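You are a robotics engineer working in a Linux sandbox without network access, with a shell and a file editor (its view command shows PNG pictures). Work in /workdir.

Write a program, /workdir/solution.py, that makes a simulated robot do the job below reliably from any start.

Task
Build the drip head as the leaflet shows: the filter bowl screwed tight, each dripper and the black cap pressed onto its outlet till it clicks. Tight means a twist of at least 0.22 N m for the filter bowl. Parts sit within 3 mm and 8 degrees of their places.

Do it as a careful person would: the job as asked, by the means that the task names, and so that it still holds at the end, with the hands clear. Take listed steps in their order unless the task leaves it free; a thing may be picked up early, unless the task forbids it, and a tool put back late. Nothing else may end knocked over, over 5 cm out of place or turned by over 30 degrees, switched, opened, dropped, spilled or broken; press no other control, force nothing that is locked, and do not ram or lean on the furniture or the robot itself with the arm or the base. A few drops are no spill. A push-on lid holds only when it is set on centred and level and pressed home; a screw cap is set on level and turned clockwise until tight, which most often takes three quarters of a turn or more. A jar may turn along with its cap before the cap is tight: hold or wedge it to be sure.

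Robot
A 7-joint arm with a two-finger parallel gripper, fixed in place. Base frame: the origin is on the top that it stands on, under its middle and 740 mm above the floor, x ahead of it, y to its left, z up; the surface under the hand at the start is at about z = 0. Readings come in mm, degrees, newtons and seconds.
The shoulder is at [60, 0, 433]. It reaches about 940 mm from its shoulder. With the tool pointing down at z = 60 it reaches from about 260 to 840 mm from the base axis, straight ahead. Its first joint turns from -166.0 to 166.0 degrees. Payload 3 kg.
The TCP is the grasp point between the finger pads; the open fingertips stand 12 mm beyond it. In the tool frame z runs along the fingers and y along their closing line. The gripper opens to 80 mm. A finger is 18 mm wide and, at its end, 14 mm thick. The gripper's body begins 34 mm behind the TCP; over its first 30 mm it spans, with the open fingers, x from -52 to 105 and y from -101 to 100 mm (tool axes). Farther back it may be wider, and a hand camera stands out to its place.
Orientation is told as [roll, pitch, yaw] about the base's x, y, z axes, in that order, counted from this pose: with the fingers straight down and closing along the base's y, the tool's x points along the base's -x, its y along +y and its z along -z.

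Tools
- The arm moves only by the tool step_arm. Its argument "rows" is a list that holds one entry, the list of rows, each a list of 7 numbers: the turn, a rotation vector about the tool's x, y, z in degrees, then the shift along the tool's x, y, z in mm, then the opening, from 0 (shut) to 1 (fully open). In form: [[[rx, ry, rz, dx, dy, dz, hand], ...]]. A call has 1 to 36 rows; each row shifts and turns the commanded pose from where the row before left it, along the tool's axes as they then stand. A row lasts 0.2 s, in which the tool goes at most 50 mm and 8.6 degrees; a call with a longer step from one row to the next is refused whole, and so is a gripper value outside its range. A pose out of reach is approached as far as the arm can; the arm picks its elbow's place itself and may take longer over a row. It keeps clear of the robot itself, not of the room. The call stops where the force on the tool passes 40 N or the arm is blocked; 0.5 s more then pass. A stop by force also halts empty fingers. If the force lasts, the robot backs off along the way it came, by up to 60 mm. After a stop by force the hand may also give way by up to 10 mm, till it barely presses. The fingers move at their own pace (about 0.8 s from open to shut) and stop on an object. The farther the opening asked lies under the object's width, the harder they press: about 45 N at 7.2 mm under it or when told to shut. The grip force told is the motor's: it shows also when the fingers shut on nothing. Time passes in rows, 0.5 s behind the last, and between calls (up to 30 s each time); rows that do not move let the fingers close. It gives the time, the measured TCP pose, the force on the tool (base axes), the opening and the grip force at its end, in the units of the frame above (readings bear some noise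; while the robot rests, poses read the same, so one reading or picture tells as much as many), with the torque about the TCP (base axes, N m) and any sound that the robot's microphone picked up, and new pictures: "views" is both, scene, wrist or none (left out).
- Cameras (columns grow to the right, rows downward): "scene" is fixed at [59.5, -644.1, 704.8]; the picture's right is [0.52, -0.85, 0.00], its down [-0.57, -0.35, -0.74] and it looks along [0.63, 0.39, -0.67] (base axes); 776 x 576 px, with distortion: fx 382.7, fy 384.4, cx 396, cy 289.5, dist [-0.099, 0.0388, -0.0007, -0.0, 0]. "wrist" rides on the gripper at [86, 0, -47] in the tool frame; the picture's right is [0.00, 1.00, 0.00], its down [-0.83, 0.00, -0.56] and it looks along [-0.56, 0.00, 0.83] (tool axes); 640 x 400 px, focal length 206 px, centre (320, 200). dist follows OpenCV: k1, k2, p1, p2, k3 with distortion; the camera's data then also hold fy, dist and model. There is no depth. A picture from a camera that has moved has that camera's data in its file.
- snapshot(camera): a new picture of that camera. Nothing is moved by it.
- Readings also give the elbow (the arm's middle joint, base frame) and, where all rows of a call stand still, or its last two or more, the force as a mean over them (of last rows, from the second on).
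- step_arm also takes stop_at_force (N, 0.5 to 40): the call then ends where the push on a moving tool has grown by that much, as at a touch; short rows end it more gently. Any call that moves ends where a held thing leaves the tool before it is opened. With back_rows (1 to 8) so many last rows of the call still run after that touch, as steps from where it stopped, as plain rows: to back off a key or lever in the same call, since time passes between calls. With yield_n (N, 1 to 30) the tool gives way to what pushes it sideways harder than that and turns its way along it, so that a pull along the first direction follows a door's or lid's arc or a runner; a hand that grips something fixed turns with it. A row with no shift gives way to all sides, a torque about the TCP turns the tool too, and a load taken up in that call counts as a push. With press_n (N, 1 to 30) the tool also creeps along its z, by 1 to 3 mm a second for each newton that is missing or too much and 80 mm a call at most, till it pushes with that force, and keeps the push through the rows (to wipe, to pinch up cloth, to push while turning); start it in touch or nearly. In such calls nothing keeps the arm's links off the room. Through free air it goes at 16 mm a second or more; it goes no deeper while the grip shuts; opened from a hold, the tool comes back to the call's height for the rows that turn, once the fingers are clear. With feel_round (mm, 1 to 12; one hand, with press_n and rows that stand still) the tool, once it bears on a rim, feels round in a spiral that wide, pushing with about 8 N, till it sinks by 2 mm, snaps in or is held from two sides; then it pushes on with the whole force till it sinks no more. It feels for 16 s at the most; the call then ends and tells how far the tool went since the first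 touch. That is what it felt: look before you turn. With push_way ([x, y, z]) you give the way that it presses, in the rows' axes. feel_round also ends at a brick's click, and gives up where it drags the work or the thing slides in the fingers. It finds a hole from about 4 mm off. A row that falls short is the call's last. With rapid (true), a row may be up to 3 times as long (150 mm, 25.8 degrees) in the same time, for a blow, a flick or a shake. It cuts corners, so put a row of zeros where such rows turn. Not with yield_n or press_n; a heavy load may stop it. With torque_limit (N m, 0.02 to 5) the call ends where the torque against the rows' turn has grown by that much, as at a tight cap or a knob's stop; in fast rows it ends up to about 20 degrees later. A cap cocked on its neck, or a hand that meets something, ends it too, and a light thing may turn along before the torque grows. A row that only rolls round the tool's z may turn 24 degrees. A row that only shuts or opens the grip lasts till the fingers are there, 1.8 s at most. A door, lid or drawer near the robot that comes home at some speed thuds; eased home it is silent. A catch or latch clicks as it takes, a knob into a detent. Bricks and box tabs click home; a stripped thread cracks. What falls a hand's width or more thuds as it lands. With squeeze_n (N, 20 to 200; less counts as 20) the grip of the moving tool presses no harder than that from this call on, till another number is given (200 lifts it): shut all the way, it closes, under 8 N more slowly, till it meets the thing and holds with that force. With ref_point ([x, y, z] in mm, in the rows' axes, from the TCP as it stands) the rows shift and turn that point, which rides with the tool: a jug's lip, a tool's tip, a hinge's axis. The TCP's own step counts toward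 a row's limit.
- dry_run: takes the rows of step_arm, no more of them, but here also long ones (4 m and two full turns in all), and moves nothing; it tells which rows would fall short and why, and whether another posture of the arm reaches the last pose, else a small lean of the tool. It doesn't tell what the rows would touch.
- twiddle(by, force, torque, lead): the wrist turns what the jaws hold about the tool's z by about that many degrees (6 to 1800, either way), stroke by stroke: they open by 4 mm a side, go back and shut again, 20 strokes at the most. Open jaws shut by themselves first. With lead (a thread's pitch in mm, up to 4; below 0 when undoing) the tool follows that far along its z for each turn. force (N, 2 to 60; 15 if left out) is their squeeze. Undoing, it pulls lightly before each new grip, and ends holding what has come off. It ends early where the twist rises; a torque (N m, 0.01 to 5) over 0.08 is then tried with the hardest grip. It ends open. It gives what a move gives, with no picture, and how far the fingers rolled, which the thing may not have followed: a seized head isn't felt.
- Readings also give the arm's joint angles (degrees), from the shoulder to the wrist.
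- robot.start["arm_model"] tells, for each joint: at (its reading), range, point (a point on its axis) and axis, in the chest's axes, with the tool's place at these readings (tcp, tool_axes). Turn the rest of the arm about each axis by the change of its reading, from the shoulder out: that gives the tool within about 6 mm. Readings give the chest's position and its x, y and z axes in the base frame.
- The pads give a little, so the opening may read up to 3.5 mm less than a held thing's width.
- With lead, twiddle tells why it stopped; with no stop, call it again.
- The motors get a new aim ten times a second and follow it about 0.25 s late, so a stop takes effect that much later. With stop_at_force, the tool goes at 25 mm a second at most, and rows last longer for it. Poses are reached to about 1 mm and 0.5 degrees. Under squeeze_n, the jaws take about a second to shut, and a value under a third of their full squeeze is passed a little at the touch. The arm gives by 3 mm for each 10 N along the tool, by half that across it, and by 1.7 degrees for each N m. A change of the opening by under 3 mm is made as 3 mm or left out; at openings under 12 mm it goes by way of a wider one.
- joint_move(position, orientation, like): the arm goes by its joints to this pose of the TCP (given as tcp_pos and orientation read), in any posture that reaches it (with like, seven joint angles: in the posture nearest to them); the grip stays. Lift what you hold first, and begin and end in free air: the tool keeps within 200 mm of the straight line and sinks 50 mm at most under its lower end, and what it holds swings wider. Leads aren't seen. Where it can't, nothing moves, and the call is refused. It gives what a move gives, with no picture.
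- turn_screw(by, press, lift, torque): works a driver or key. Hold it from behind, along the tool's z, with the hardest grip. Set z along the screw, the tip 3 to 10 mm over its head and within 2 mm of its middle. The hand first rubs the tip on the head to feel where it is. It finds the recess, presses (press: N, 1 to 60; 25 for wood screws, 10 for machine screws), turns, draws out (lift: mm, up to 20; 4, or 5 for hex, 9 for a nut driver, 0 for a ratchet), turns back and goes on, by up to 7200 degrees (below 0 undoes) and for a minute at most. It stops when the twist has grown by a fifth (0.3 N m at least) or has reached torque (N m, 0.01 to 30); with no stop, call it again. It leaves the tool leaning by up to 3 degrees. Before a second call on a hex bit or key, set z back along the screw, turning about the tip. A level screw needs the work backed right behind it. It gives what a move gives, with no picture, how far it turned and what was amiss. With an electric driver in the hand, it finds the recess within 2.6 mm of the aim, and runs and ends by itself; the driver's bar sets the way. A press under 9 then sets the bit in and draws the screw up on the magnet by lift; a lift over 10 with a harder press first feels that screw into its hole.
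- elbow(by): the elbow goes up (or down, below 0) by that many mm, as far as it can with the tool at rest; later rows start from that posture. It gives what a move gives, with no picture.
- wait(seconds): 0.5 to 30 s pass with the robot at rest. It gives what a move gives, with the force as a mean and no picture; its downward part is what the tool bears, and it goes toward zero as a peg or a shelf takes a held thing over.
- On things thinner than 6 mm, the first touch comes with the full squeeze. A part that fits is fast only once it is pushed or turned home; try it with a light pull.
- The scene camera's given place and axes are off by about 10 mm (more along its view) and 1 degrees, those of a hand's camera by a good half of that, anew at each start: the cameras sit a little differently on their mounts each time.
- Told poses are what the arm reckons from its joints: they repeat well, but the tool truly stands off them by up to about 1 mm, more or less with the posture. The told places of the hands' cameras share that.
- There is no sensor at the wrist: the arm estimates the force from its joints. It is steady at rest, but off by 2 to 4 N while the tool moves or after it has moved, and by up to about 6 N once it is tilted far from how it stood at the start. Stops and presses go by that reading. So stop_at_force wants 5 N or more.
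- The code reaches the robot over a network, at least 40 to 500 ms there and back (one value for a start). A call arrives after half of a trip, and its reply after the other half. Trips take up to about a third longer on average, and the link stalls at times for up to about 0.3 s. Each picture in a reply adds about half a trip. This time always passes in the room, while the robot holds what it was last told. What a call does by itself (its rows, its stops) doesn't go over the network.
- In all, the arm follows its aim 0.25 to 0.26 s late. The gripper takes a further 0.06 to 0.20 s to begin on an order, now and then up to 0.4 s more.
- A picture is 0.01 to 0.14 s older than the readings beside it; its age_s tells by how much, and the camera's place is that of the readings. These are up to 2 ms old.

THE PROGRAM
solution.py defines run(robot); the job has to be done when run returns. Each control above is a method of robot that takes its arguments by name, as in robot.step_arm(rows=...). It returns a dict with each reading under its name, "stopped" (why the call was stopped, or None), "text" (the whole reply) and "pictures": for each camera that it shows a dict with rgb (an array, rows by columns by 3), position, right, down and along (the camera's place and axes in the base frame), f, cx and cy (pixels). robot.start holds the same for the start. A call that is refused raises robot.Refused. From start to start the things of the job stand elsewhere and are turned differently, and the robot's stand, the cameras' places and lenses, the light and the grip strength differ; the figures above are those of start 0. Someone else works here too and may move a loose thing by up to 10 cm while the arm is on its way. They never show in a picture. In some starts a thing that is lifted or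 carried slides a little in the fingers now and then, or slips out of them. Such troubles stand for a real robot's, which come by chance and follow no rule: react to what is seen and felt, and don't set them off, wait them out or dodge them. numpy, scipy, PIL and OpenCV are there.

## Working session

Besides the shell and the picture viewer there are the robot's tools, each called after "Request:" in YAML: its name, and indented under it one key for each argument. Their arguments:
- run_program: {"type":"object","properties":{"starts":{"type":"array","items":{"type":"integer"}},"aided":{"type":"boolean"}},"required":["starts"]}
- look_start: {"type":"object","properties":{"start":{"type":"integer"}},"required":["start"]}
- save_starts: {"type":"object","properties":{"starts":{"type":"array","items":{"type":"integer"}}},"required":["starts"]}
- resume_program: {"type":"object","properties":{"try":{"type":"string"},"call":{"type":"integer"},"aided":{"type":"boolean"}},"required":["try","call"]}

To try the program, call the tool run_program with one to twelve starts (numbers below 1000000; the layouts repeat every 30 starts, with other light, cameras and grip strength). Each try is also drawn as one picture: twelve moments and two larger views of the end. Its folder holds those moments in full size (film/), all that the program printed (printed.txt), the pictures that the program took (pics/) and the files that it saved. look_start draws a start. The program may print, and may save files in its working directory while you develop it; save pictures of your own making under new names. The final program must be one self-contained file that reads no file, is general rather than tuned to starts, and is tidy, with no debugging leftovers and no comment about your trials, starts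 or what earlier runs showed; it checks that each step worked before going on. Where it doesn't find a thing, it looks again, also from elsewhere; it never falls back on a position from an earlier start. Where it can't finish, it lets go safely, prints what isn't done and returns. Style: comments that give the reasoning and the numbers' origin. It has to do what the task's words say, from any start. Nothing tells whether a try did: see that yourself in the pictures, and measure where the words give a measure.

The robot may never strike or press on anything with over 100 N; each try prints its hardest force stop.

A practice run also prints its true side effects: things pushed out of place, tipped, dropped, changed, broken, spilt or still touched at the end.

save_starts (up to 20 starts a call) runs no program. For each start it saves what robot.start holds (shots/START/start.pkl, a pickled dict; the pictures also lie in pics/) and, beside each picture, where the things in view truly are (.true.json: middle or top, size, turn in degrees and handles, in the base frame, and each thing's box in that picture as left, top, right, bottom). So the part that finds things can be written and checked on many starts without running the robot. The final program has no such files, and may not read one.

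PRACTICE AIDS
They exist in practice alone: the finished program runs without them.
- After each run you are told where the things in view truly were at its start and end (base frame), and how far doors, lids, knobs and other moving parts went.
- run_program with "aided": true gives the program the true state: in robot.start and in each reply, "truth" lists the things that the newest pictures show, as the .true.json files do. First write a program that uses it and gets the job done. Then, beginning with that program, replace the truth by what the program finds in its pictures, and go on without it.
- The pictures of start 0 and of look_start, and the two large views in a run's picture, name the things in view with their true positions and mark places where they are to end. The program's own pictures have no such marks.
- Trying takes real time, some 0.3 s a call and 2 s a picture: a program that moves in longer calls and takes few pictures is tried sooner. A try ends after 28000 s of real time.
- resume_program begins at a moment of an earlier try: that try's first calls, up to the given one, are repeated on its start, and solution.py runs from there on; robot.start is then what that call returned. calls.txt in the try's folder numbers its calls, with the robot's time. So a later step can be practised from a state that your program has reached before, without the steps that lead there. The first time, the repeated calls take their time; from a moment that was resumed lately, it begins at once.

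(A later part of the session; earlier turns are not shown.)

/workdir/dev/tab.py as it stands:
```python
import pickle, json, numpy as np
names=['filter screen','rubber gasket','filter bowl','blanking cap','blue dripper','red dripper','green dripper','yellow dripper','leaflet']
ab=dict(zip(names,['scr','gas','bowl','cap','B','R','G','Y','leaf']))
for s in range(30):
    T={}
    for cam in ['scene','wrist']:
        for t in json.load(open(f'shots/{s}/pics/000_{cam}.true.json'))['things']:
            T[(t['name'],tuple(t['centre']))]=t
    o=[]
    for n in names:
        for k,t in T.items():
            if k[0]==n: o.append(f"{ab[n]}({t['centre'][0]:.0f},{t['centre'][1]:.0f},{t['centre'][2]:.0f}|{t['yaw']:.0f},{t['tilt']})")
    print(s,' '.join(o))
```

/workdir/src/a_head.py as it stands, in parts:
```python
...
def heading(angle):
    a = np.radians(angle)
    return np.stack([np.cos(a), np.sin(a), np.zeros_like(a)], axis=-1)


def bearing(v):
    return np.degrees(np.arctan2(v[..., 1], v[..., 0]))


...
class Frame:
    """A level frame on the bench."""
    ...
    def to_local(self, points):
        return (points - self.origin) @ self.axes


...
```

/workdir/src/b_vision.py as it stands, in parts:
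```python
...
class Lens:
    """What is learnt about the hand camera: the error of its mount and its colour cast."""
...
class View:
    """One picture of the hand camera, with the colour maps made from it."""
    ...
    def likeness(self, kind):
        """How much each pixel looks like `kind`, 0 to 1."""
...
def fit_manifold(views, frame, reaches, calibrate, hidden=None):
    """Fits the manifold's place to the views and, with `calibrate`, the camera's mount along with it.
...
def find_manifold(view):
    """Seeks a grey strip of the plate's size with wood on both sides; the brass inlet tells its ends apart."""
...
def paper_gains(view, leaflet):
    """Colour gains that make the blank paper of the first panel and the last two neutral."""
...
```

View /workdir/start0/pics/000_scene.png

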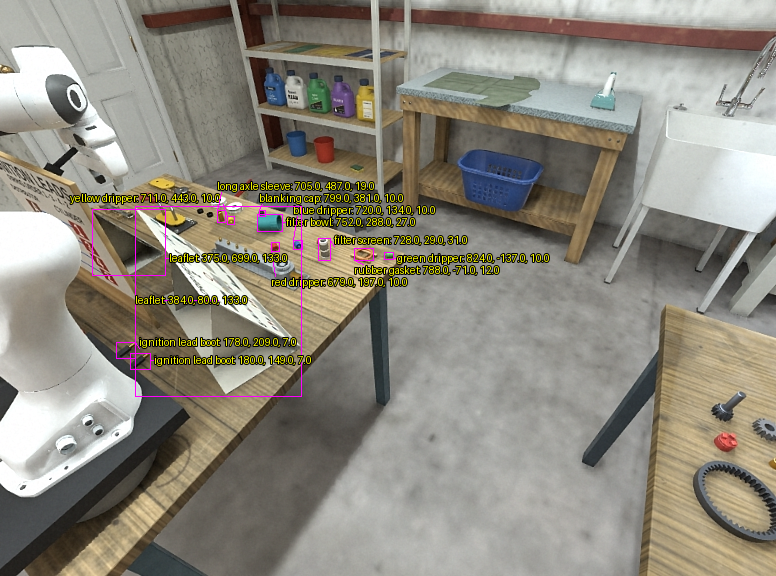

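```bash
cd /workdir && python3 dev/tab.py; cat dev/up.py; python3 -c "
import json;d=json.load(open('shots/6/pics/'+sorted(__import__('os').listdir('shots/6/pics'))[2]));print(str(d)[:2500])"; ls shots/6 shots/6/pics runs
```

```text
0 scr(728,29,31|-7,0) gas(788,-71,12|91,0) bowl(752,288,27|120,93) cap(799,381,10|111,0) B(720,134,10|67,90) R(679,197,10|-121,90) R(771,77,10|82,90) G(824,-137,10|-51,90) Y(711,443,10|57,90) leaf(375,699,133|91,0) leaf(384,80,133|75,0)
1 scr(671,-36,31|-95,0) gas(731,-1,12|95,0) bowl(548,29,27|175,93) cap(641,233,10|-173,0) B(696,348,10|151,90) R(742,108,10|160,90) R(646,432,10|-134,90) G(626,164,10|106,90) Y(732,434,10|-132,90) leaf(354,214,133|102,0) leaf(265,738,133|95,0)
2 scr(686,80,31|118,0) gas(836,-84,12|94,0) bowl(685,-44,27|-1,93) cap(836,69,10|98,0) B(709,319,10|10,90) R(775,147,10|131,90) R(765,278,10|16,90) G(826,-12,10|-73,90) Y(827,133,10|119,90) leaf(426,86,133|74,0)
3 scr(680,97,31|-60,0) gas(747,-171,12|87,0) bowl(568,-175,27|-4,93) cap(600,338,10|-17,0) B(677,-85,10|-103,90) R(626,61,10|24,90) R(591,-92,10|-26,90) G(771,-244,10|42,90) Y(806,-91,10|84,90)
4 scr(739,163,31|13,0) gas(693,-109,12|87,0) bowl(688,-13,27|47,93) cap(528,376,10|-138,0) B(699,212,10|-41,90) R(692,-166,10|-51,90) R(585,90,10|158,90) G(529,-97,10|-176,90) Y(568,31,10|-23,90) leaf(341,53,133|92,0)
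5 scr(496,364,31|-54,0) gas(599,558,12|141,0) bowl(468,630,27|-33,93) cap(240,749,10|-154,0) B(553,514,10|-36,90) R(279,703,10|80,90) R(384,731,10|-112,90) G(357,633,10|-141,90) Y(375,402,10|-82,90)
6 scr(851,-104,31|-59,0) gas(823,-39,12|93,0) bowl(703,132,27|-137,93) cap(743,320,10|77,0) B(721,250,10|121,90) R(663,378,10|-44,90) R(783,64,10|-64,90) G(806,267,10|-56,90) Y(715,368,10|109,90) leaf(426,225,133|93,0)
7 scr(588,-126,31|114,0) gas(741,-202,12|83,0) bowl(763,-27,27|145,93) cap(697,252,10|-59,0) B(746,234,10|-161,90) R(591,-195,10|73,90) R(706,91,10|29,90) G(745,146,10|55,90) Y(728,299,10|97,90) leaf(379,120,133|84,0)
8 scr(559,22,31|-169,0) gas(736,-47,12|87,0) bowl(663,137,27|0,93) cap(718,198,10|10,0) B(759,289,10|67,90) R(587,-56,10|-83,90) R(799,72,10|-177,90) G(760,123,10|24,90) Y(671,239,10|-179,90) leaf(371,123,133|95,0)
9 scr(771,-82,31|-50,0) gas(761,-144,12|86,0) bowl(646,-139,27|-34,93) cap(737,289,10|-146,0) B(655,296,10|-3,90) R(669,199,10|138,90) R(723,-58,10|-141,90) G(707,132,10|-97,90) Y(638,86,10|113,90) leaf(405,80,133|80,0)
10 scr(731,145,31|-144,0) gas(800,-46,12|92,0) bowl(513,-73,27|-153,93) cap(745,222,10|-130,0) B(706,-34,10|-51,90) R(694,305,10|-64,90) R(692,252,10|179,90) G(833,262,10|-170,90) Y(657,415,10|79,90) leaf(450,235,133|90,0)
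11 scr(536,386,31|-178,0) gas(646,444,12|133,0) bowl(443,557,27|84,93) cap(312,744,10|162,0) B(263,683,10|4,90) R(245,741,10|83,90) R(365,624,10|37,90) G(461,434,10|3,90) Y(385,687,10|-55,90) leaf(200,356,133|130,0)
12 scr(620,33,31|140,0) gas(748,-118,12|78,0) bowl(717,-24,27|73,93) cap(676,172,10|32,0) B(671,124,10|94,90) R(640,-129,10|174,90) R(747,387,10|15,90) G(575,-120,10|-130,90) Y(720,66,10|-9,90) leaf(356,58,133|84,0)
13 scr(597,418,31|-85,0) gas(592,514,12|137,0) bowl(508,447,27|42,93) cap(170,562,10|79,0) B(396,585,10|-76,90) R(436,673,10|-117,90) R(282,780,10|-176,90) G(553,593,10|120,90) Y(322,634,10|56,90)
14 scr(719,-21,31|-67,0) gas(777,-93,12|91,0) bowl(652,273,27|-124,93) cap(633,177,10|1,0) B(575,419,10|-133,90) R(827,18,10|150,90) R(660,108,10|129,90) G(678,-161,10|61,90) Y(640,58,10|63,90)
15 scr(718,295,31|79,0) gas(735,10,12|93,0) bowl(639,-32,27|-179,93) cap(759,221,10|153,0) B(732,425,10|10,90) R(683,389,10|14,90) R(617,227,10|7,90) G(599,463,10|34,90) Y(674,257,10|-98,90) leaf(395,169,133|93,0)
16 scr(852,84,31|-17,0) gas(824,-128,12|85,0) bowl(739,-104,27|-29,93) cap(761,36,10|139,0) B(760,331,10|-118,90) R(742,-187,10|43,90) R(774,207,10|-180,90) G(849,188,10|58,90) Y(663,-112,10|175,90)
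17 scr(691,220,31|92,0) gas(760,-64,12|93,0) bowl(693,47,27|-44,93) cap(634,257,10|167,0) B(656,329,10|-159,90) R(600,-84,10|7,90) R(625,131,10|-178,90) G(763,289,10|24,90) Y(599,-13,10|-4,90) leaf(400,75,133|94,0)
18 scr(541,-75,31|-130,0) gas(735,-72,12|89,0) bowl(681,38,27|-52,93) cap(694,360,10|59,0) B(676,168,10|70,90) R(657,-100,10|-56,90) R(754,252,10|-112,90) G(751,369,10|-113,90) Y(586,356,10|30,90) leaf(340,256,133|84,0)
19 scr(612,-114,31|-103,0) gas(808,-151,12|86,0) bowl(788,26,27|-41,93) cap(696,-7,10|141,0) B(679,132,10|-16,90) R(583,381,10|178,90) R(704,78,10|53,90) G(751,143,10|103,90) Y(725,282,10|-16,90) leaf(469,655,133|86,0) leaf(420,86,133|73,0)
20 scr(340,442,31|-99,0) gas(494,467,12|131,0) bowl(329,560,27|87,93) cap(396,656,10|-152,0) B(172,608,10|-167,90) R(456,396,10|65,90) R(61,714,10|157,90) G(182,700,10|7,90) Y(-18,730,10|-120,90) leaf(99,355,133|144,0)
21 scr(559,-141,31|-163,0) gas(741,-104,12|89,0) bowl(556,-49,27|174,93) cap(607,36,10|23,0) B(669,-61,10|86,90) R(640,396,10|179,90) R(798,92,10|16,90) G(739,36,10|116,90) Y(710,136,10|-62,90) leaf(331,81,133|81,0)
22 scr(678,203,31|174,0) gas(713,-18,12|90,0) bowl(618,40,27|57,93) cap(616,285,10|54,0) B(692,98,10|48,90) R(553,-67,10|-100,90) R(693,328,10|-128,90) G(753,366,10|-99,90) Y(672,455,10|8,90) leaf(318,761,133|90,0) leaf(328,157,133|75,0)
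23 scr(702,-21,31|-136,0) gas(775,-1,12|92,0) bowl(772,360,27|-11,93) cap(672,304,10|19,0) B(735,241,10|177,90) R(563,-11,10|112,90) R(665,343,10|6,90) G(810,132,10|16,90) Y(671,116,10|-157,90) leaf(392,225,133|95,0)
24 scr(640,334,31|-59,0) gas(757,43,12|97,0) bowl(729,119,27|-42,93) cap(648,275,10|115,0) B(743,369,10|113,90) R(675,421,10|79,90) R(594,419,10|-144,90) G(678,544,10|160,90) Y(543,516,10|20,90) leaf(393,260,133|101,0)
25 scr(177,569,31|-110,0) gas(590,527,12|139,0) bowl(515,427,27|123,93) cap(350,619,10|-50,0) B(246,665,10|126,90) R(396,754,10|-151,90) R(48,754,10|-141,90) G(253,767,10|-108,90) Y(519,558,10|-99,90) leaf(191,353,133|139,0)
26 scr(714,-95,31|-123,0) gas(800,-61,12|96,0) bowl(644,327,27|-34,93) cap(745,294,10|14,0) B(665,213,10|109,90) R(743,-157,10|143,90) R(730,354,10|-162,90) G(791,413,10|40,90) Y(697,426,10|77,90) leaf(391,58,133|82,0)
27 scr(749,95,31|-169,0) gas(790,-9,12|90,0) bowl(748,306,27|84,93) cap(667,-7,10|-97,0) B(704,149,10|82,90) R(757,153,10|-34,90) R(810,228,10|-87,90) G(825,94,10|112,90) Y(704,378,10|-169,90) leaf(394,149,133|83,0)
28 scr(608,-242,31|168,0) gas(730,-203,12|85,0) bowl(674,113,27|124,93) cap(613,-135,10|-51,0) B(664,4,10|-102,90) R(628,-66,10|120,90) R(798,-66,10|154,90) G(764,91,10|59,90) Y(796,295,10|122,90) leaf(391,30,133|96,0)
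29 scr(533,445,31|60,0) gas(602,482,12|135,0) bowl(410,711,27|-128,93) cap(402,491,10|-57,0) B(258,717,10|-30,90) R(490,652,10|115,90) R(349,603,10|-7,90) G(369,550,10|134,90) Y(469,475,10|-150,90) leaf(216,354,133|135,0)
import sys, cv2, numpy as np
# usage: up.py out scale cols files[:x0,y0,x1,y1]...
out, sc, cols = sys.argv[1], float(sys.argv[2]), int(sys.argv[3])
ims=[]
for f in sys.argv[4:]:
    f,_,b=f.partition(':')
    im=cv2.imread(f)
    if b:
        x0,y0,x1,y1=map(int,b.split(',')); im=im[y0:y1,x0:x1]
    im=cv2.resize(im,None,fx=sc,fy=sc,interpolation=cv2.INTER_CUBIC)
    cv2.putText(im,'/'.join(f.split('/')[-3::2])[:-4],(5,15),0,0.5,(0,0,255),1)
    ims.append(im)
h=max(i.shape[0] for i in ims); w=max(i.shape[1] for i in ims)
ims=[cv2.copyMakeBorder(i,0,h-i.shape[0],0,w-i.shape[1],0) for i in ims]
while len(ims)%cols: ims.append(np.zeros_like(ims[0]))
cv2.imwrite(out,np.vstack([np.hstack(ims[i:i+cols]) for i in range(0,len(ims),cols)]))
{'time_s': 0.0, 'things': [{'name': 'filter screen', 'centre': [851.0, -104.0, 31.0], 'size': [26.0, 25.0, 62.0], 'yaw': -59.0, 'tilt': 0, 'foot_top_z': [0.0, 62.0], 'box': [179, 232, 198, 252]}, {'name': 'rubber gasket', 'centre': [823.0, -39.0, 12.0], 'size': [56.0, 56.0, 4.0], 'yaw': 93.0, 'tilt': 0, 'foot_top_z': [10.0, 14.0], 'box': [184, 254, 203, 268]}, {'name': 'filter bowl', 'centre': [703.0, 132.0, 27.0], 'size': [56.0, 56.0, 70.0], 'yaw': -137.0, 'tilt': 93, 'foot_top_z': [-3.0, 57.0], 'box': [194, 287, 228, 317]}, {'name': 'blue dripper', 'centre': [721.0, 250.0, 10.0], 'size': [20.0, 20.0, 29.0], 'yaw': 121.0, 'tilt': 90, 'foot_top_z': [0.0, 20.0], 'box': [191, 338, 202, 349]}, {'name': 'red dripper', 'centre': [663.0, 378.0, 10.0], 'size': [20.0, 20.0, 29.0], 'yaw': -44.0, 'tilt': 90, 'foot_top_z': [0.0, 20.0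], 'box': [196, 383, 209, 395]}, {'name': 'blanking cap', 'centre': [743.0, 320.0, 10.0], 'size': [20.0, 20.0, 20.0], 'yaw': 77.0, 'tilt': 0, 'foot_top_z': [0.0, 20.0], 'box': [173, 363, 186, 374]}, {'name': 'yellow dripper', 'centre': [715.0, 368.0, 10.0], 'size': [20.0, 20.0, 29.0], 'yaw': 109.0, 'tilt': 90, 'foot_top_z': [0.0, 20.0], 'box': [179, 381, 189, 395]}, {'name': 'red dripper', 'centre': [783.0, 64.0, 10.0], 'size': [20.0, 20.0, 29.0], 'yaw': -64.0, 'tilt': 90, 'foot_top_z': [0.0, 20.0], 'box': [191, 281, 200, 290]}, {'name': 'green dripper', 'centre': [806.0, 267.0, 10.0], 'size': [20.0, 20.0, 29.0], 'yaw': -56.0, 'tilt': 90, 'foot_top_z': [0.0, 20.0], 'box': [157, 343, 167, 354]}, {'name': 'leaflet', 'centre': [426.0, 225.0, 133.0], 'size': [420.0, 193.0, 265.0], 'yaw': 93.0, 'tilt': 0, 'foot_top_z': [0.0, 265.0], 'box': [262, 194, 330, 418]}]}
runs:
002_start1
004_start10
005_start6
006_start6
007_start6
008_start0
008_start1
008_start11
008_start12
008_start13
008_start2
008_start3
008_start4
008_start5
008_start7
008_start8
008_start9

shots/6:
pics
start.pkl

shots/6/pics:
000_scene.json
000_scene.png
000_scene.true.json
000_wrist.json
000_wrist.png
000_wrist.true.json
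```

```bash
cd /workdir && ls runs/007_start6/pics | head -50; python3 dev/up.py dev/a.png 1.3 2 runs/007_start6/pics/00{1,4,6}_wrist.png runs/007_start6/pics/01{0,4,7}_wrist.png
```

```text
000_scene.json
000_scene.png
000_wrist.json
000_wrist.png
051_wrist.json
051_wrist.png
053_wrist.json
053_wrist.png
055_wrist.json
055_wrist.png
058_wrist.json
058_wrist.png
060_wrist.json
060_wrist.png
062_wrist.json
062_wrist.png
065_wrist.json
065_wrist.png
067_wrist.json
067_wrist.png
069_wrist.json
069_wrist.png
072_wrist.json
072_wrist.png
074_wrist.json
074_wrist.png
076_wrist.json
076_wrist.png
079_wrist.json
079_wrist.png
081_wrist.json
081_wrist.png
083_wrist.json
083_wrist.png
086_wrist.json
086_wrist.png
088_wrist.json
088_wrist.png
090_wrist.json
090_wrist.png
093_wrist.json
093_wrist.png
095_wrist.json
095_wrist.png[ WARN:0@0.014] global loadsave.cpp:275 findDecoder imread_('runs/007_start6/pics/001_wrist.png'): can't open/read file: check file path/integrity
Traceback (most recent call last):
  File "/workdir/dev/up.py", line 10, in <module>
    im=cv2.resize(im,None,fx=sc,fy=sc,interpolation=cv2.INTER_CUBIC)
cv2.error: OpenCV(4.12.0) /io/opencv/modules/imgproc/src/resize.cpp:4208: error: (-215:Assertion failed) !ssize.empty() in function 'resize'
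```

View /workdir/dev/a.png

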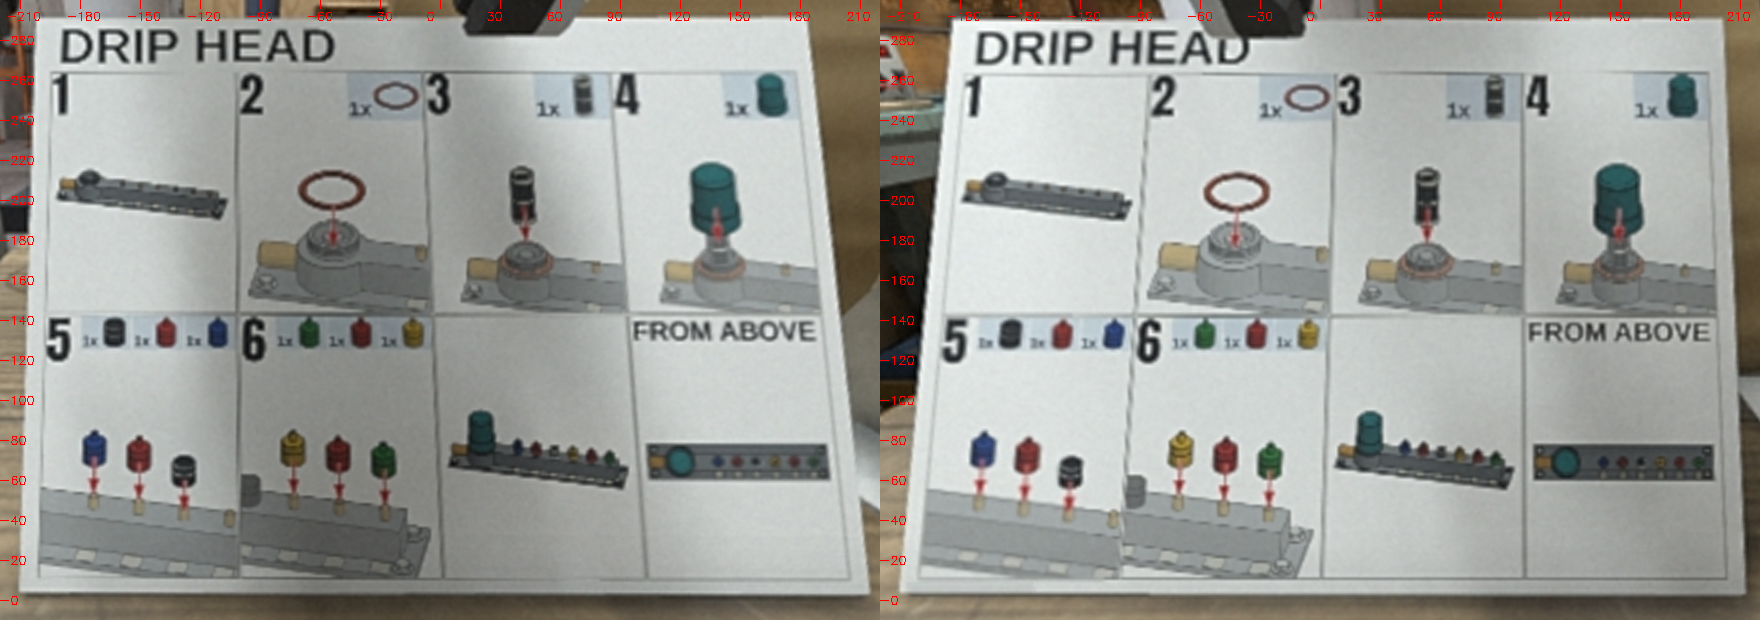

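```bash
cd /workdir && python3 dev/up.py dev/a.png 1.25 2 runs/007_start6/pics/0{51,60,67,76,86,93}_wrist.png
```

```text
(no output)
```

View /workdir/dev/a.png

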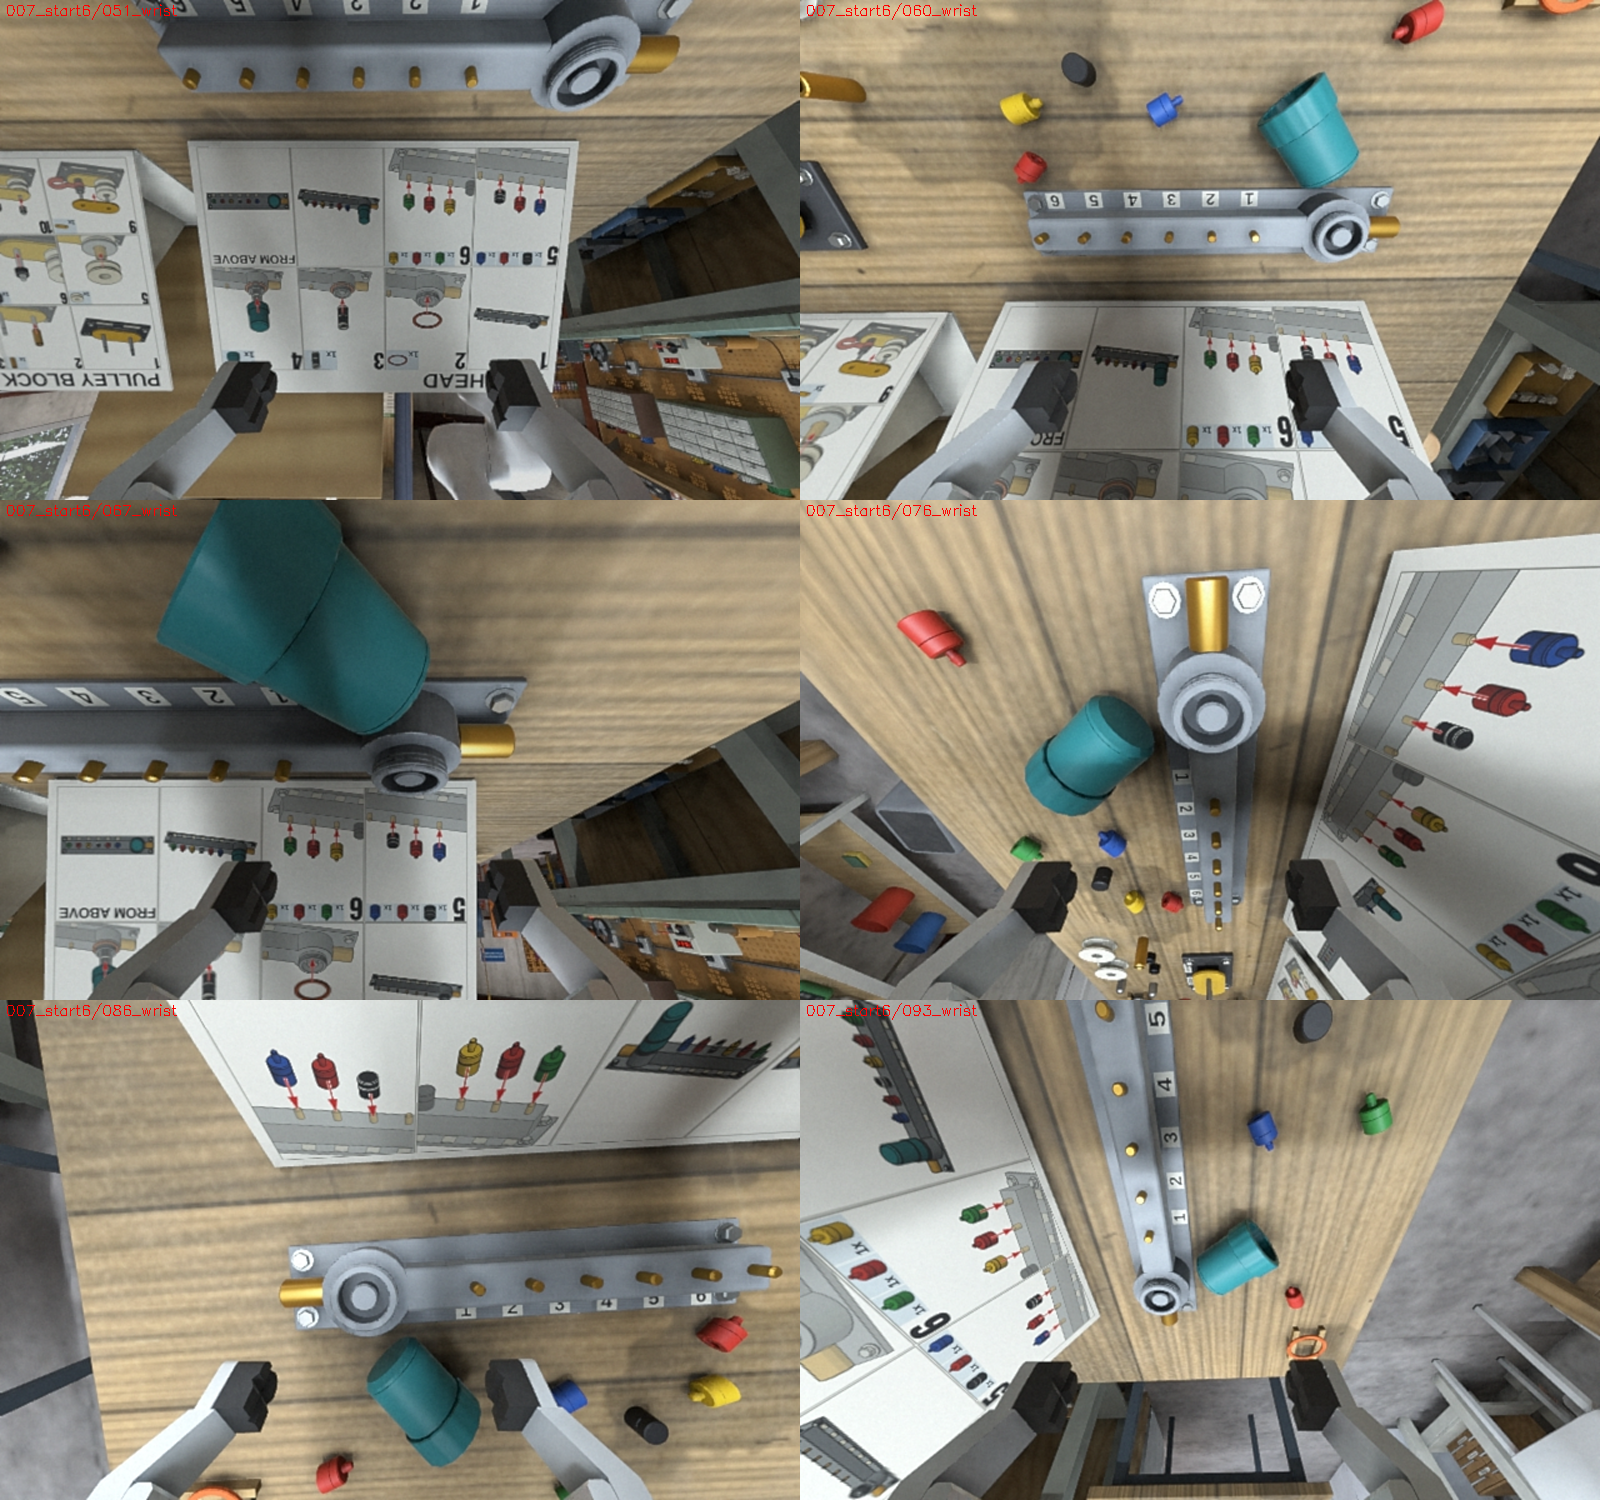

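```bash
cd /workdir && python3 -c "
import pickle,numpy as np
L=pickle.load(open('runs/004_start10/log.pkl','rb'))
for i,l in enumerate(L): print(i,l['tag'],l['cam'],l['p'].round(),l['gap'])
"; ls runs/004_start10/pics/*wrist.png | tr '\n' ' '
```

```text
0  wrist [560. 150. 420.] 80.0
1  wrist [621. 219. 300.] 80.0
2  scene [621. 219. 300.] 80.0
3  wrist [600. 236. 200.] 80.0
4  scene [600. 236. 200.] 80.0
5  wrist [589. 129. 189.] 80.0
6  wrist [591. 330. 190.] 80.0
7  wrist [592. 253. 160.] 80.0
8  wrist [593. 256. 160.] 80.0
9  wrist [620. 202. 150.] 80.0
10  wrist [598. 110.  80.] 80.0
11  wrist [602. 259.  70.] 80.0
12  wrist [690. 280.  40.] 80.0
13  wrist [731. 145. 109.] 80.0
14  scene [731. 145. 109.] 80.0
15  wrist [791. -46.  46.] 80.0
16  scene [791. -46.  46.] 80.0
17  wrist [ 513. -100.  100.] 80.0
18  scene [ 513. -100.  100.] 80.0
runs/004_start10/pics/000_wrist.png runs/004_start10/pics/002_wrist.png runs/004_start10/pics/005_wrist.png runs/004_start10/pics/008_wrist.png runs/004_start10/pics/011_wrist.png runs/004_start10/pics/013_wrist.png runs/004_start10/pics/016_wrist.png runs/004_start10/pics/018_wrist.png runs/004_start10/pics/020_wrist.png runs/004_start10/pics/022_wrist.png runs/004_start10/pics/025_wrist.png runs/004_start10/pics/028_wrist.png runs/004_start10/pics/032_wrist.png runs/004_start10/pics/038_wrist.png runs/004_start10/pics/044_wrist.png 
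```

```bash
cd /workdir && python3 dev/up.py dev/a.png 1.25 2 runs/004_start10/pics/0{11,20,22,32,38,44}_wrist.png
```

```text
(no output)
```

View /workdir/dev/a.png

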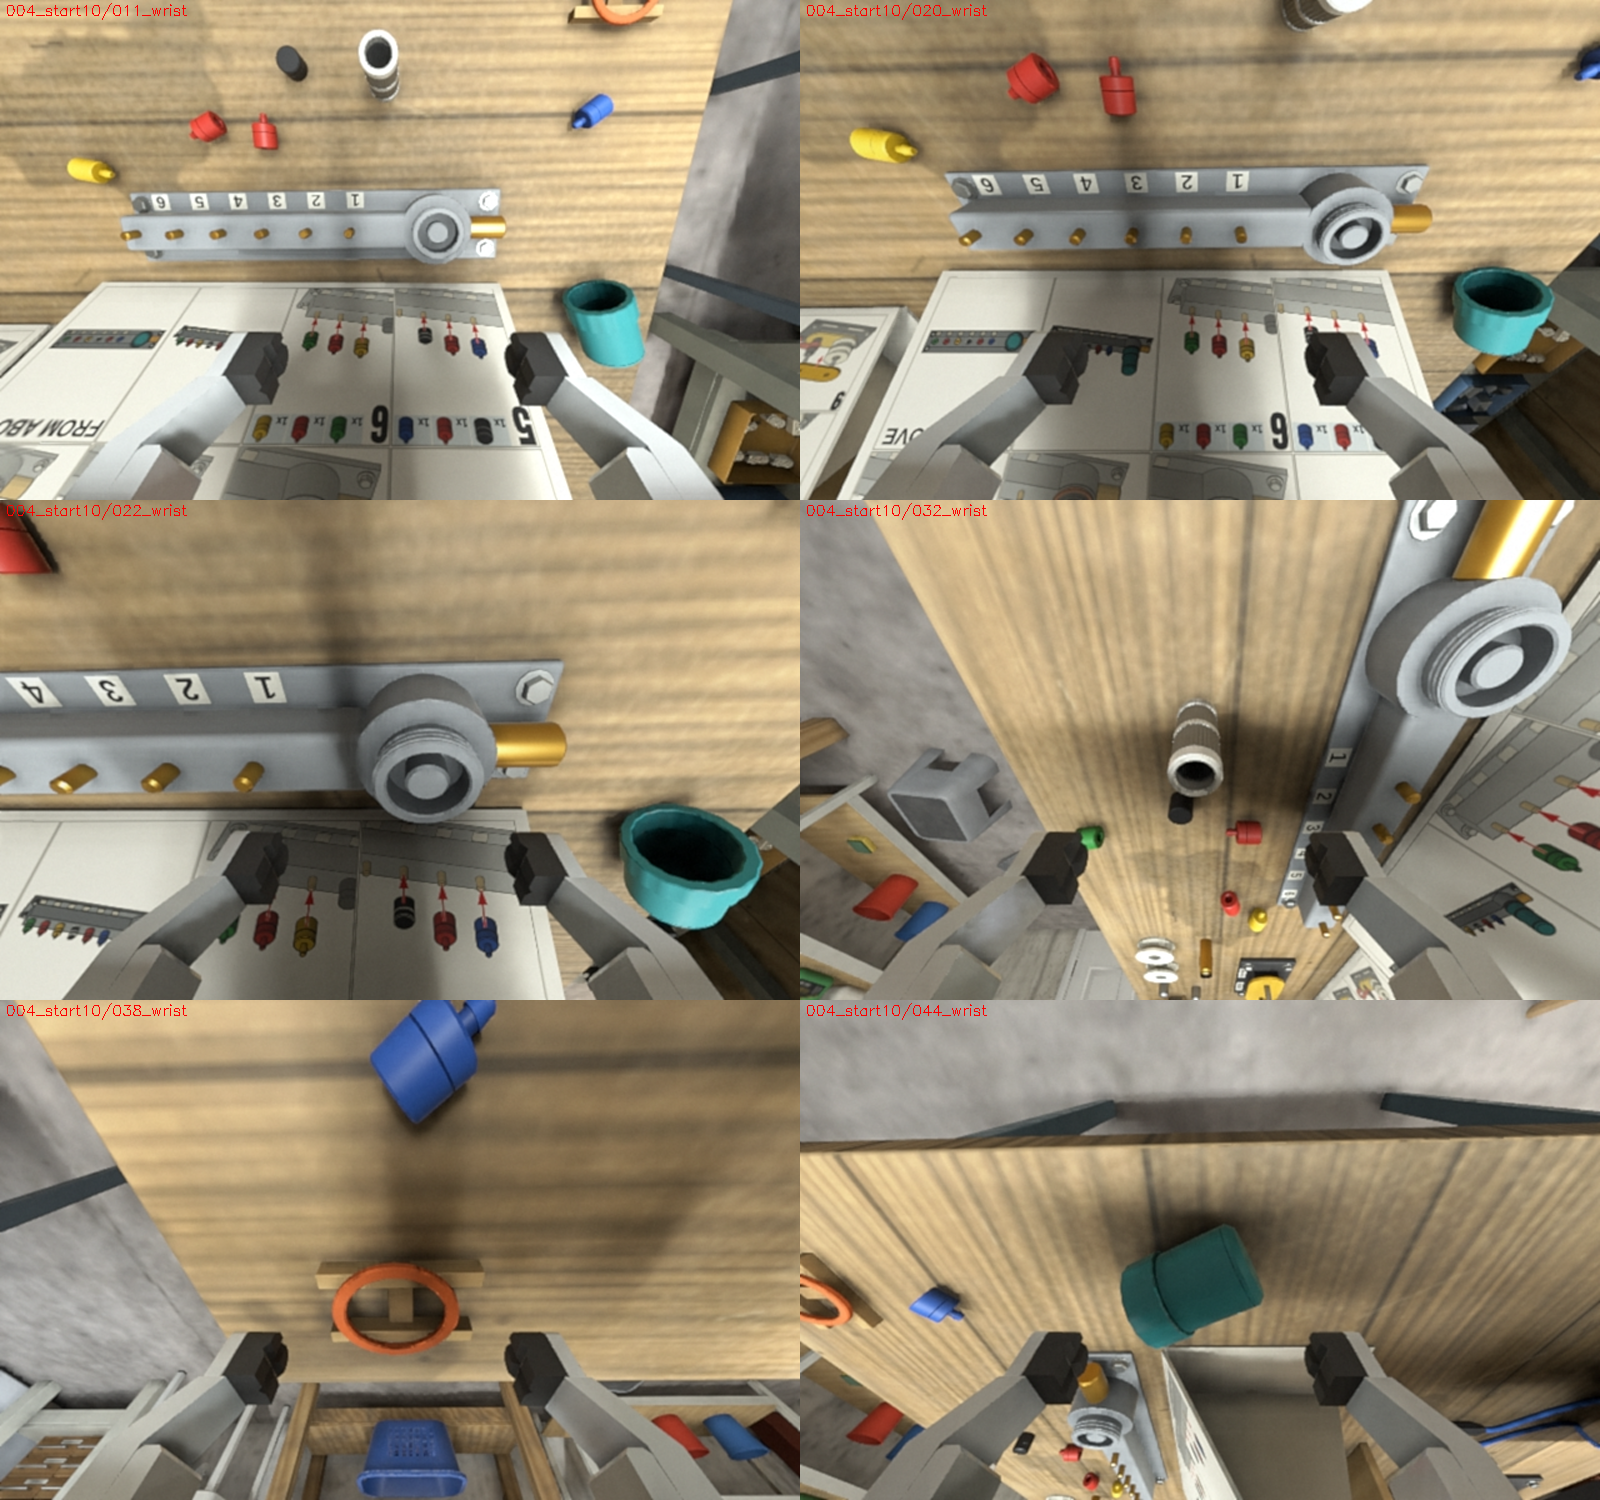

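```bash
cd /workdir && cat > dev/t2.py <<'EOF'
import pickle,time
exec(open('src/a_head.py').read()+open('src/b_vision.py').read())
ims=[]
for s in [0,1,2,3,4,5,7,8,9,11,12,13]:
    L=pickle.load(open(f'runs/008_start{s}/log.pkl','rb')); lens=Lens()
    az=45 if s in (5,11,13) else 15
    v=[View(l['pic'],80,lens) for l in L if l['tag']=='survey' and abs(bearing(l['p'])-az)<3][0]
    ims.append(v.raw[...,::-1])
cv2.imwrite('dev/a.png',np.vstack([np.hstack(ims[i:i+3]) for i in range(0,12,3)]))
EOF
python3 dev/t2.py
```

```text
(no output)
```

View /workdir/dev/a.png

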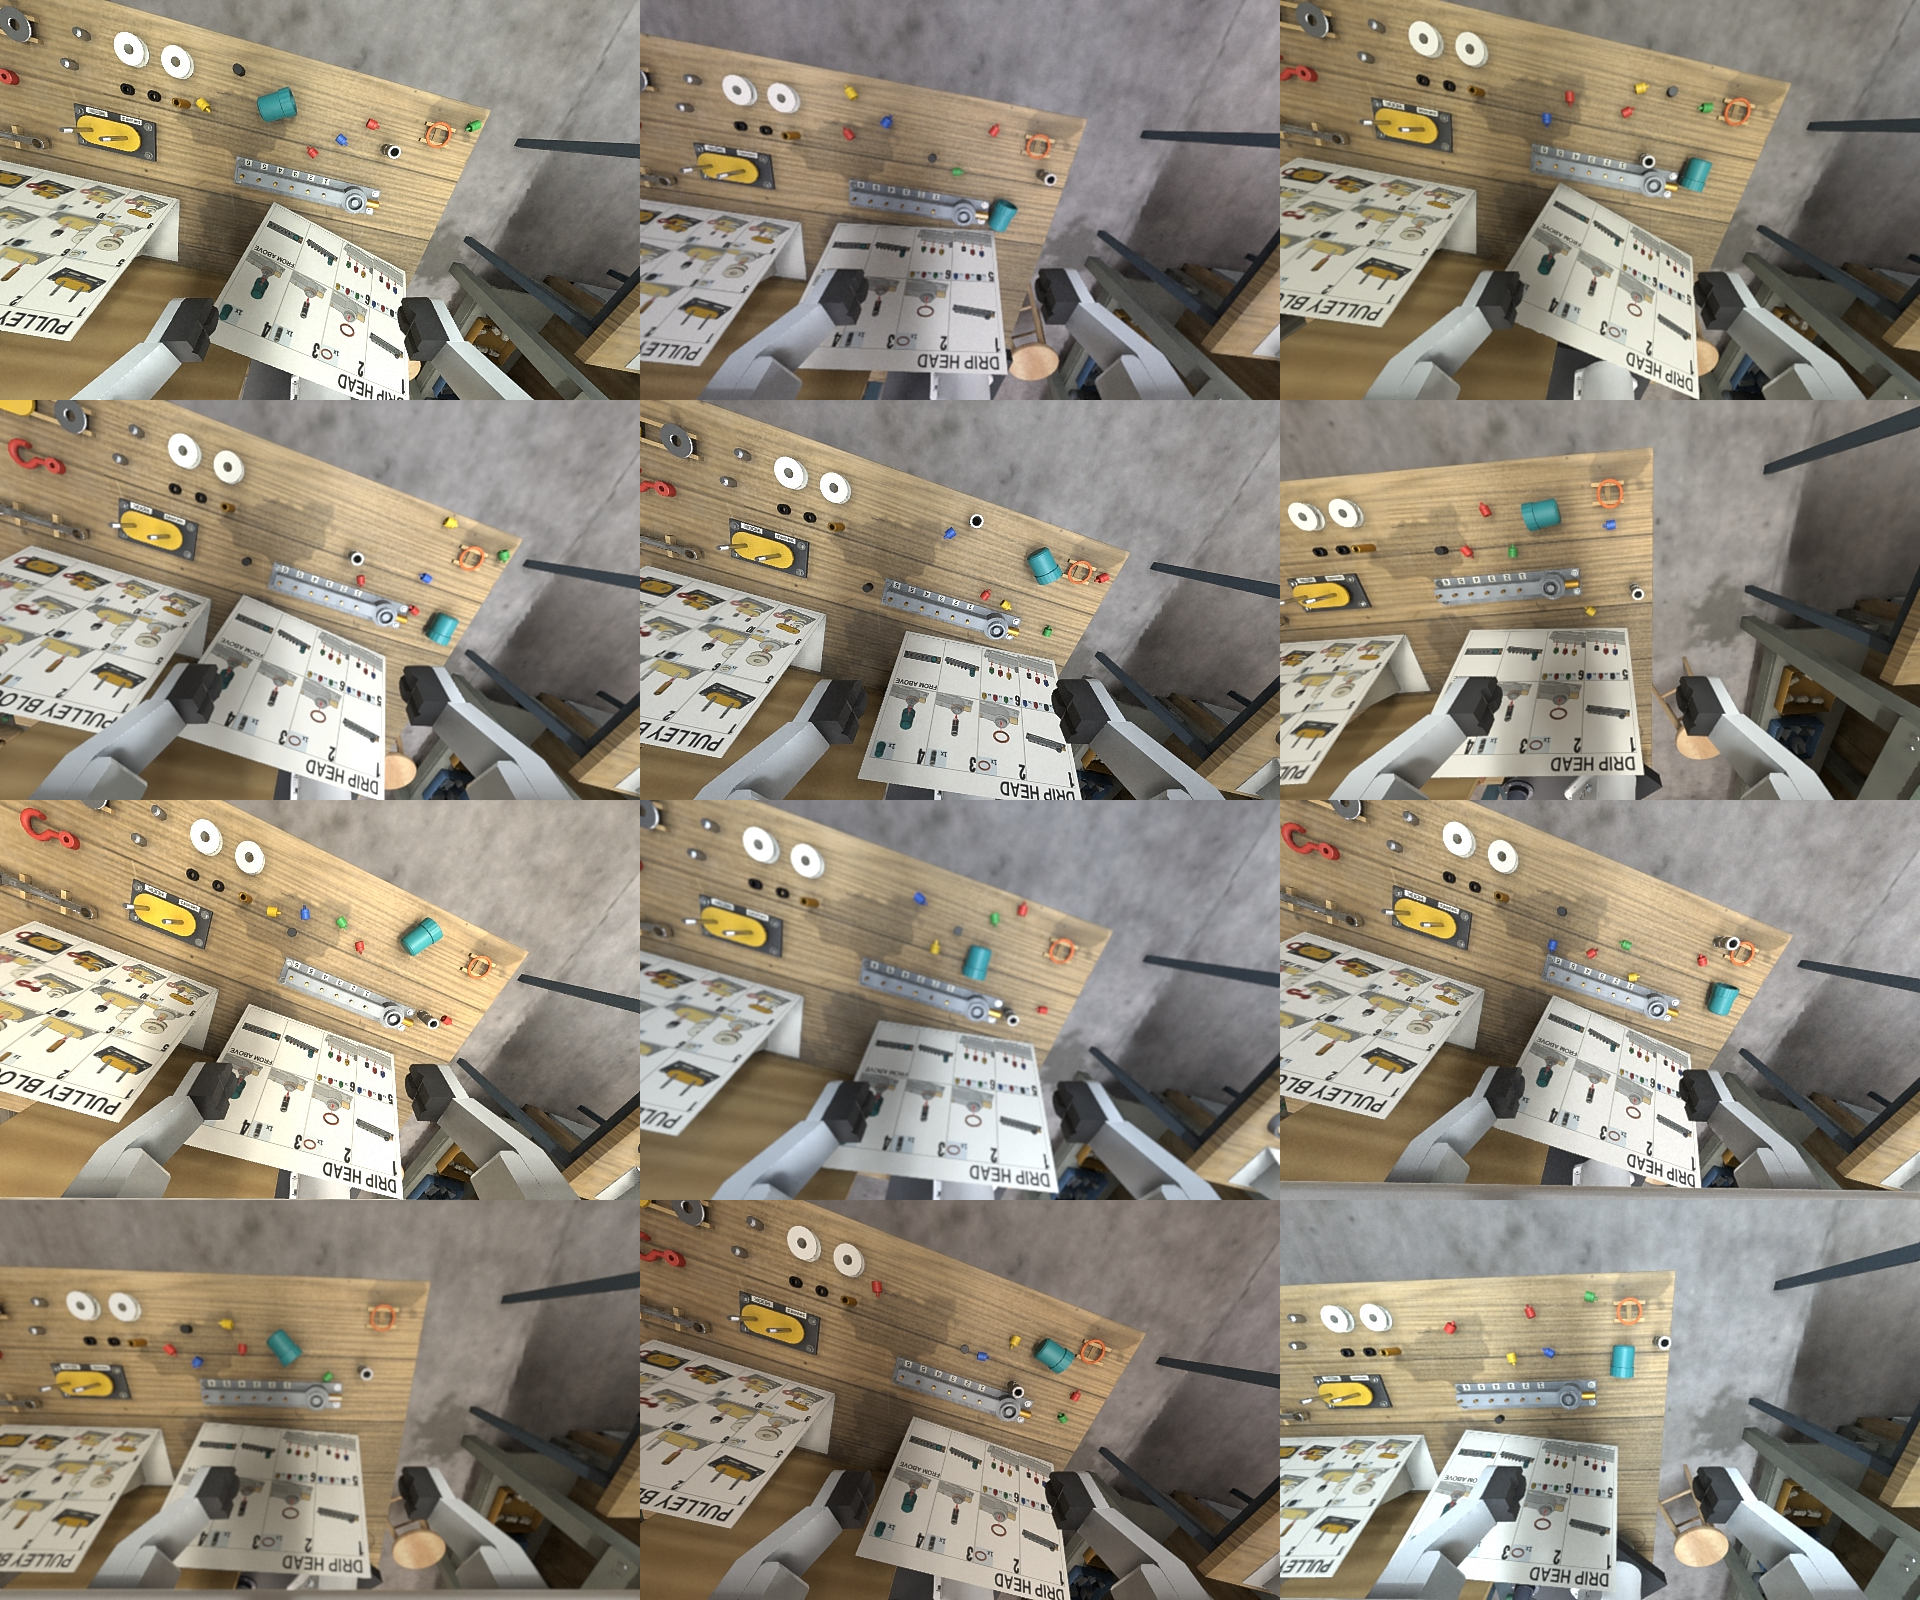

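```bash
cd /workdir && cat > dev/t2.py <<'EOF'
import pickle,time
exec(open('src/a_head.py').read()+open('src/b_vision.py').read())
ims=[]
for s in [0,1,2,3,4,5,7,8,9,11,12,13]:
    L=pickle.load(open(f'runs/008_start{s}/log.pkl','rb')); lens=Lens()
    az=45 if s in (5,11,13) else 15
    ls=[l for l in L if l['tag']=='survey']
    vs=[View(l['pic'],80,lens) for l in ls]; v=[v for v,l in zip(vs,ls) if abs(bearing(l['p'])-az)<3][0]
    f=find_manifold(v); f,n=fit_manifold([v],f,(6,4,3,2),True); f,n=fit_manifold(vs,f,(3,2,2),True)
    tr={(tuple(t['centre'][:2]),t['yaw'],tuple(t['size'])) for l in L for t in l['truth'] if t['name']=='leaflet'}
    own=[t for t in tr if t[2][0]<430][0]
    lf=Frame(*(np.array([*own[0],0])-heading(own[1]+90.)*96.5)[:2],own[1])
    g=paper_gains(v,lf)
    wood=np.median(v.raw[v.likeness('wood')>0.9],axis=0)
    print(s,n,f.origin.round(),round(f.yaw,1),lens.mount.round(1),g.round(2),wood,(wood*g/(wood*g).mean()).round(2),[(f.to_local(np.array([*t[0],0]))[:2].round().tolist(),round(t[1]-f.yaw),t[2]) for t in tr])
EOF
python3 dev/t2.py
```

```text
0 982 [596.  71.   0.] 91.6 [  0.2   0.3  -0.2   3.1 -10.3   6. ] [0.97 0.97 1.06] [159. 140. 102.] [1.16 1.03 0.81] [([634.0, 203.0], -1, (420.0, 193.0, 265.0)), ([15.0, 212.0], -17, (420.0, 193.0, 265.0))]
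1 521 [508. 388.  -0.] 275.2 [-0.4  0.5 -0.   2.6 -3.9 -1.8] [0.99 1.01 1.01] [144. 125. 101.] [1.15 1.02 0.83] [([-370.0, -210.0], -180, (420.0, 193.0, 265.0)), ([160.0, -169.0], -173, (420.0, 193.0, 265.0))]
2 948 [639.  46.   0.] 93.7 [ 0.1 -0.1 -0.1 -0.3 -2.3  0.8] [0.97 0.97 1.07] [139. 120.  87.] [1.17 1.02 0.81] [([635.0, 209.0], 0, (420.0, 193.0, 265.0)), ([53.0, 210.0], -20, (420.0, 193.0, 265.0))]
3 909 [565. -18.   0.] 86.7 [-0.3 -0.1 -0.5  6.   2.7  6.6] [0.99 0.99 1.02] [165. 144. 111.] [1.17 1.02 0.81] [([153.0, 194.0], -8, (420.0, 193.0, 265.0)), ([636.0, 207.0], 0, (420.0, 193.0, 265.0))]
4 972 [512.  46.   0.] 87.0 [-0.3 -0.1  0.   0.5 -1.9 10.1] [0.99 0.99 1.02] [152. 133. 103.] [1.17 1.02 0.81] [([-2.0, 172.0], 5, (420.0, 193.0, 265.0)), ([634.0, 205.0], 0, (420.0, 193.0, 265.0))]
5 902 [362. 513.   0.] 139.6 [ 0.2  0.2 -0.1  2.4 -0.   4.5] [0.96 0.99 1.06] [159. 138. 104.] [1.15 1.02 0.83] [([40.0, 219.0], -4, (420.0, 193.0, 265.0))]
7 876 [572. -38.  -0.] 82.9 [ 0.2  0.  -0.4  3.7  2.8  0.5] [0.93 0.98 1.1 ] [187. 159. 115.] [1.15 1.02 0.83] [([636.0, 209.0], 0, (420.0, 193.0, 265.0)), ([132.0, 211.0], 1, (420.0, 193.0, 265.0))]
8 933 [553. 108.   0.] 87.3 [ 0.1 -0.4  0.  -0.4 -3.8  6.7] [1.01 0.99 1.  ] [150. 133. 107.] [1.16 1.01 0.82] [([635.0, 203.0], 0, (420.0, 193.0, 265.0)), ([7.0, 182.0], 8, (420.0, 193.0, 265.0))]
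9 963 [583.  10.  -0.] 85.6 [-0.2 -0.3 -0.4  4.4 -3.4 -8.4] [0.92 1.01 1.08] [158. 137. 105.] [1.1  1.05 0.85] [([637.0, 210.0], 0, (420.0, 193.0, 265.0)), ([56.0, 183.0], -6, (420.0, 193.0, 265.0))]
11 965 [409. 416.  -0.] 133.0 [-0.4  0.2  0.1  1.3 -0.3 -2.7] [0.94 0.98 1.09] [145. 123.  90.] [1.15 1.02 0.83] [([98.0, 194.0], -3, (420.0, 193.0, 265.0))]
12 960 [566.  30.   0.] 86.4 [-0.6 -0.2 -0.2  2.7 -2.8  2.3] [0.94 0.99 1.08] [123. 100.  73.] [1.18 1.01 0.8 ] [([14.0, 211.0], -2, (420.0, 193.0, 265.0)), ([636.0, 208.0], 1, (420.0, 193.0, 265.0))]
13 948 [357. 473.   0.] 136.6 [-0.2 -0.5 -0.  -2.1  1.5  0.6] [1.03 0.98 0.99] [176. 163. 130.] [1.16 1.02 0.82] [([104.0, 222.0], -9, (420.0, 193.0, 265.0))]
```

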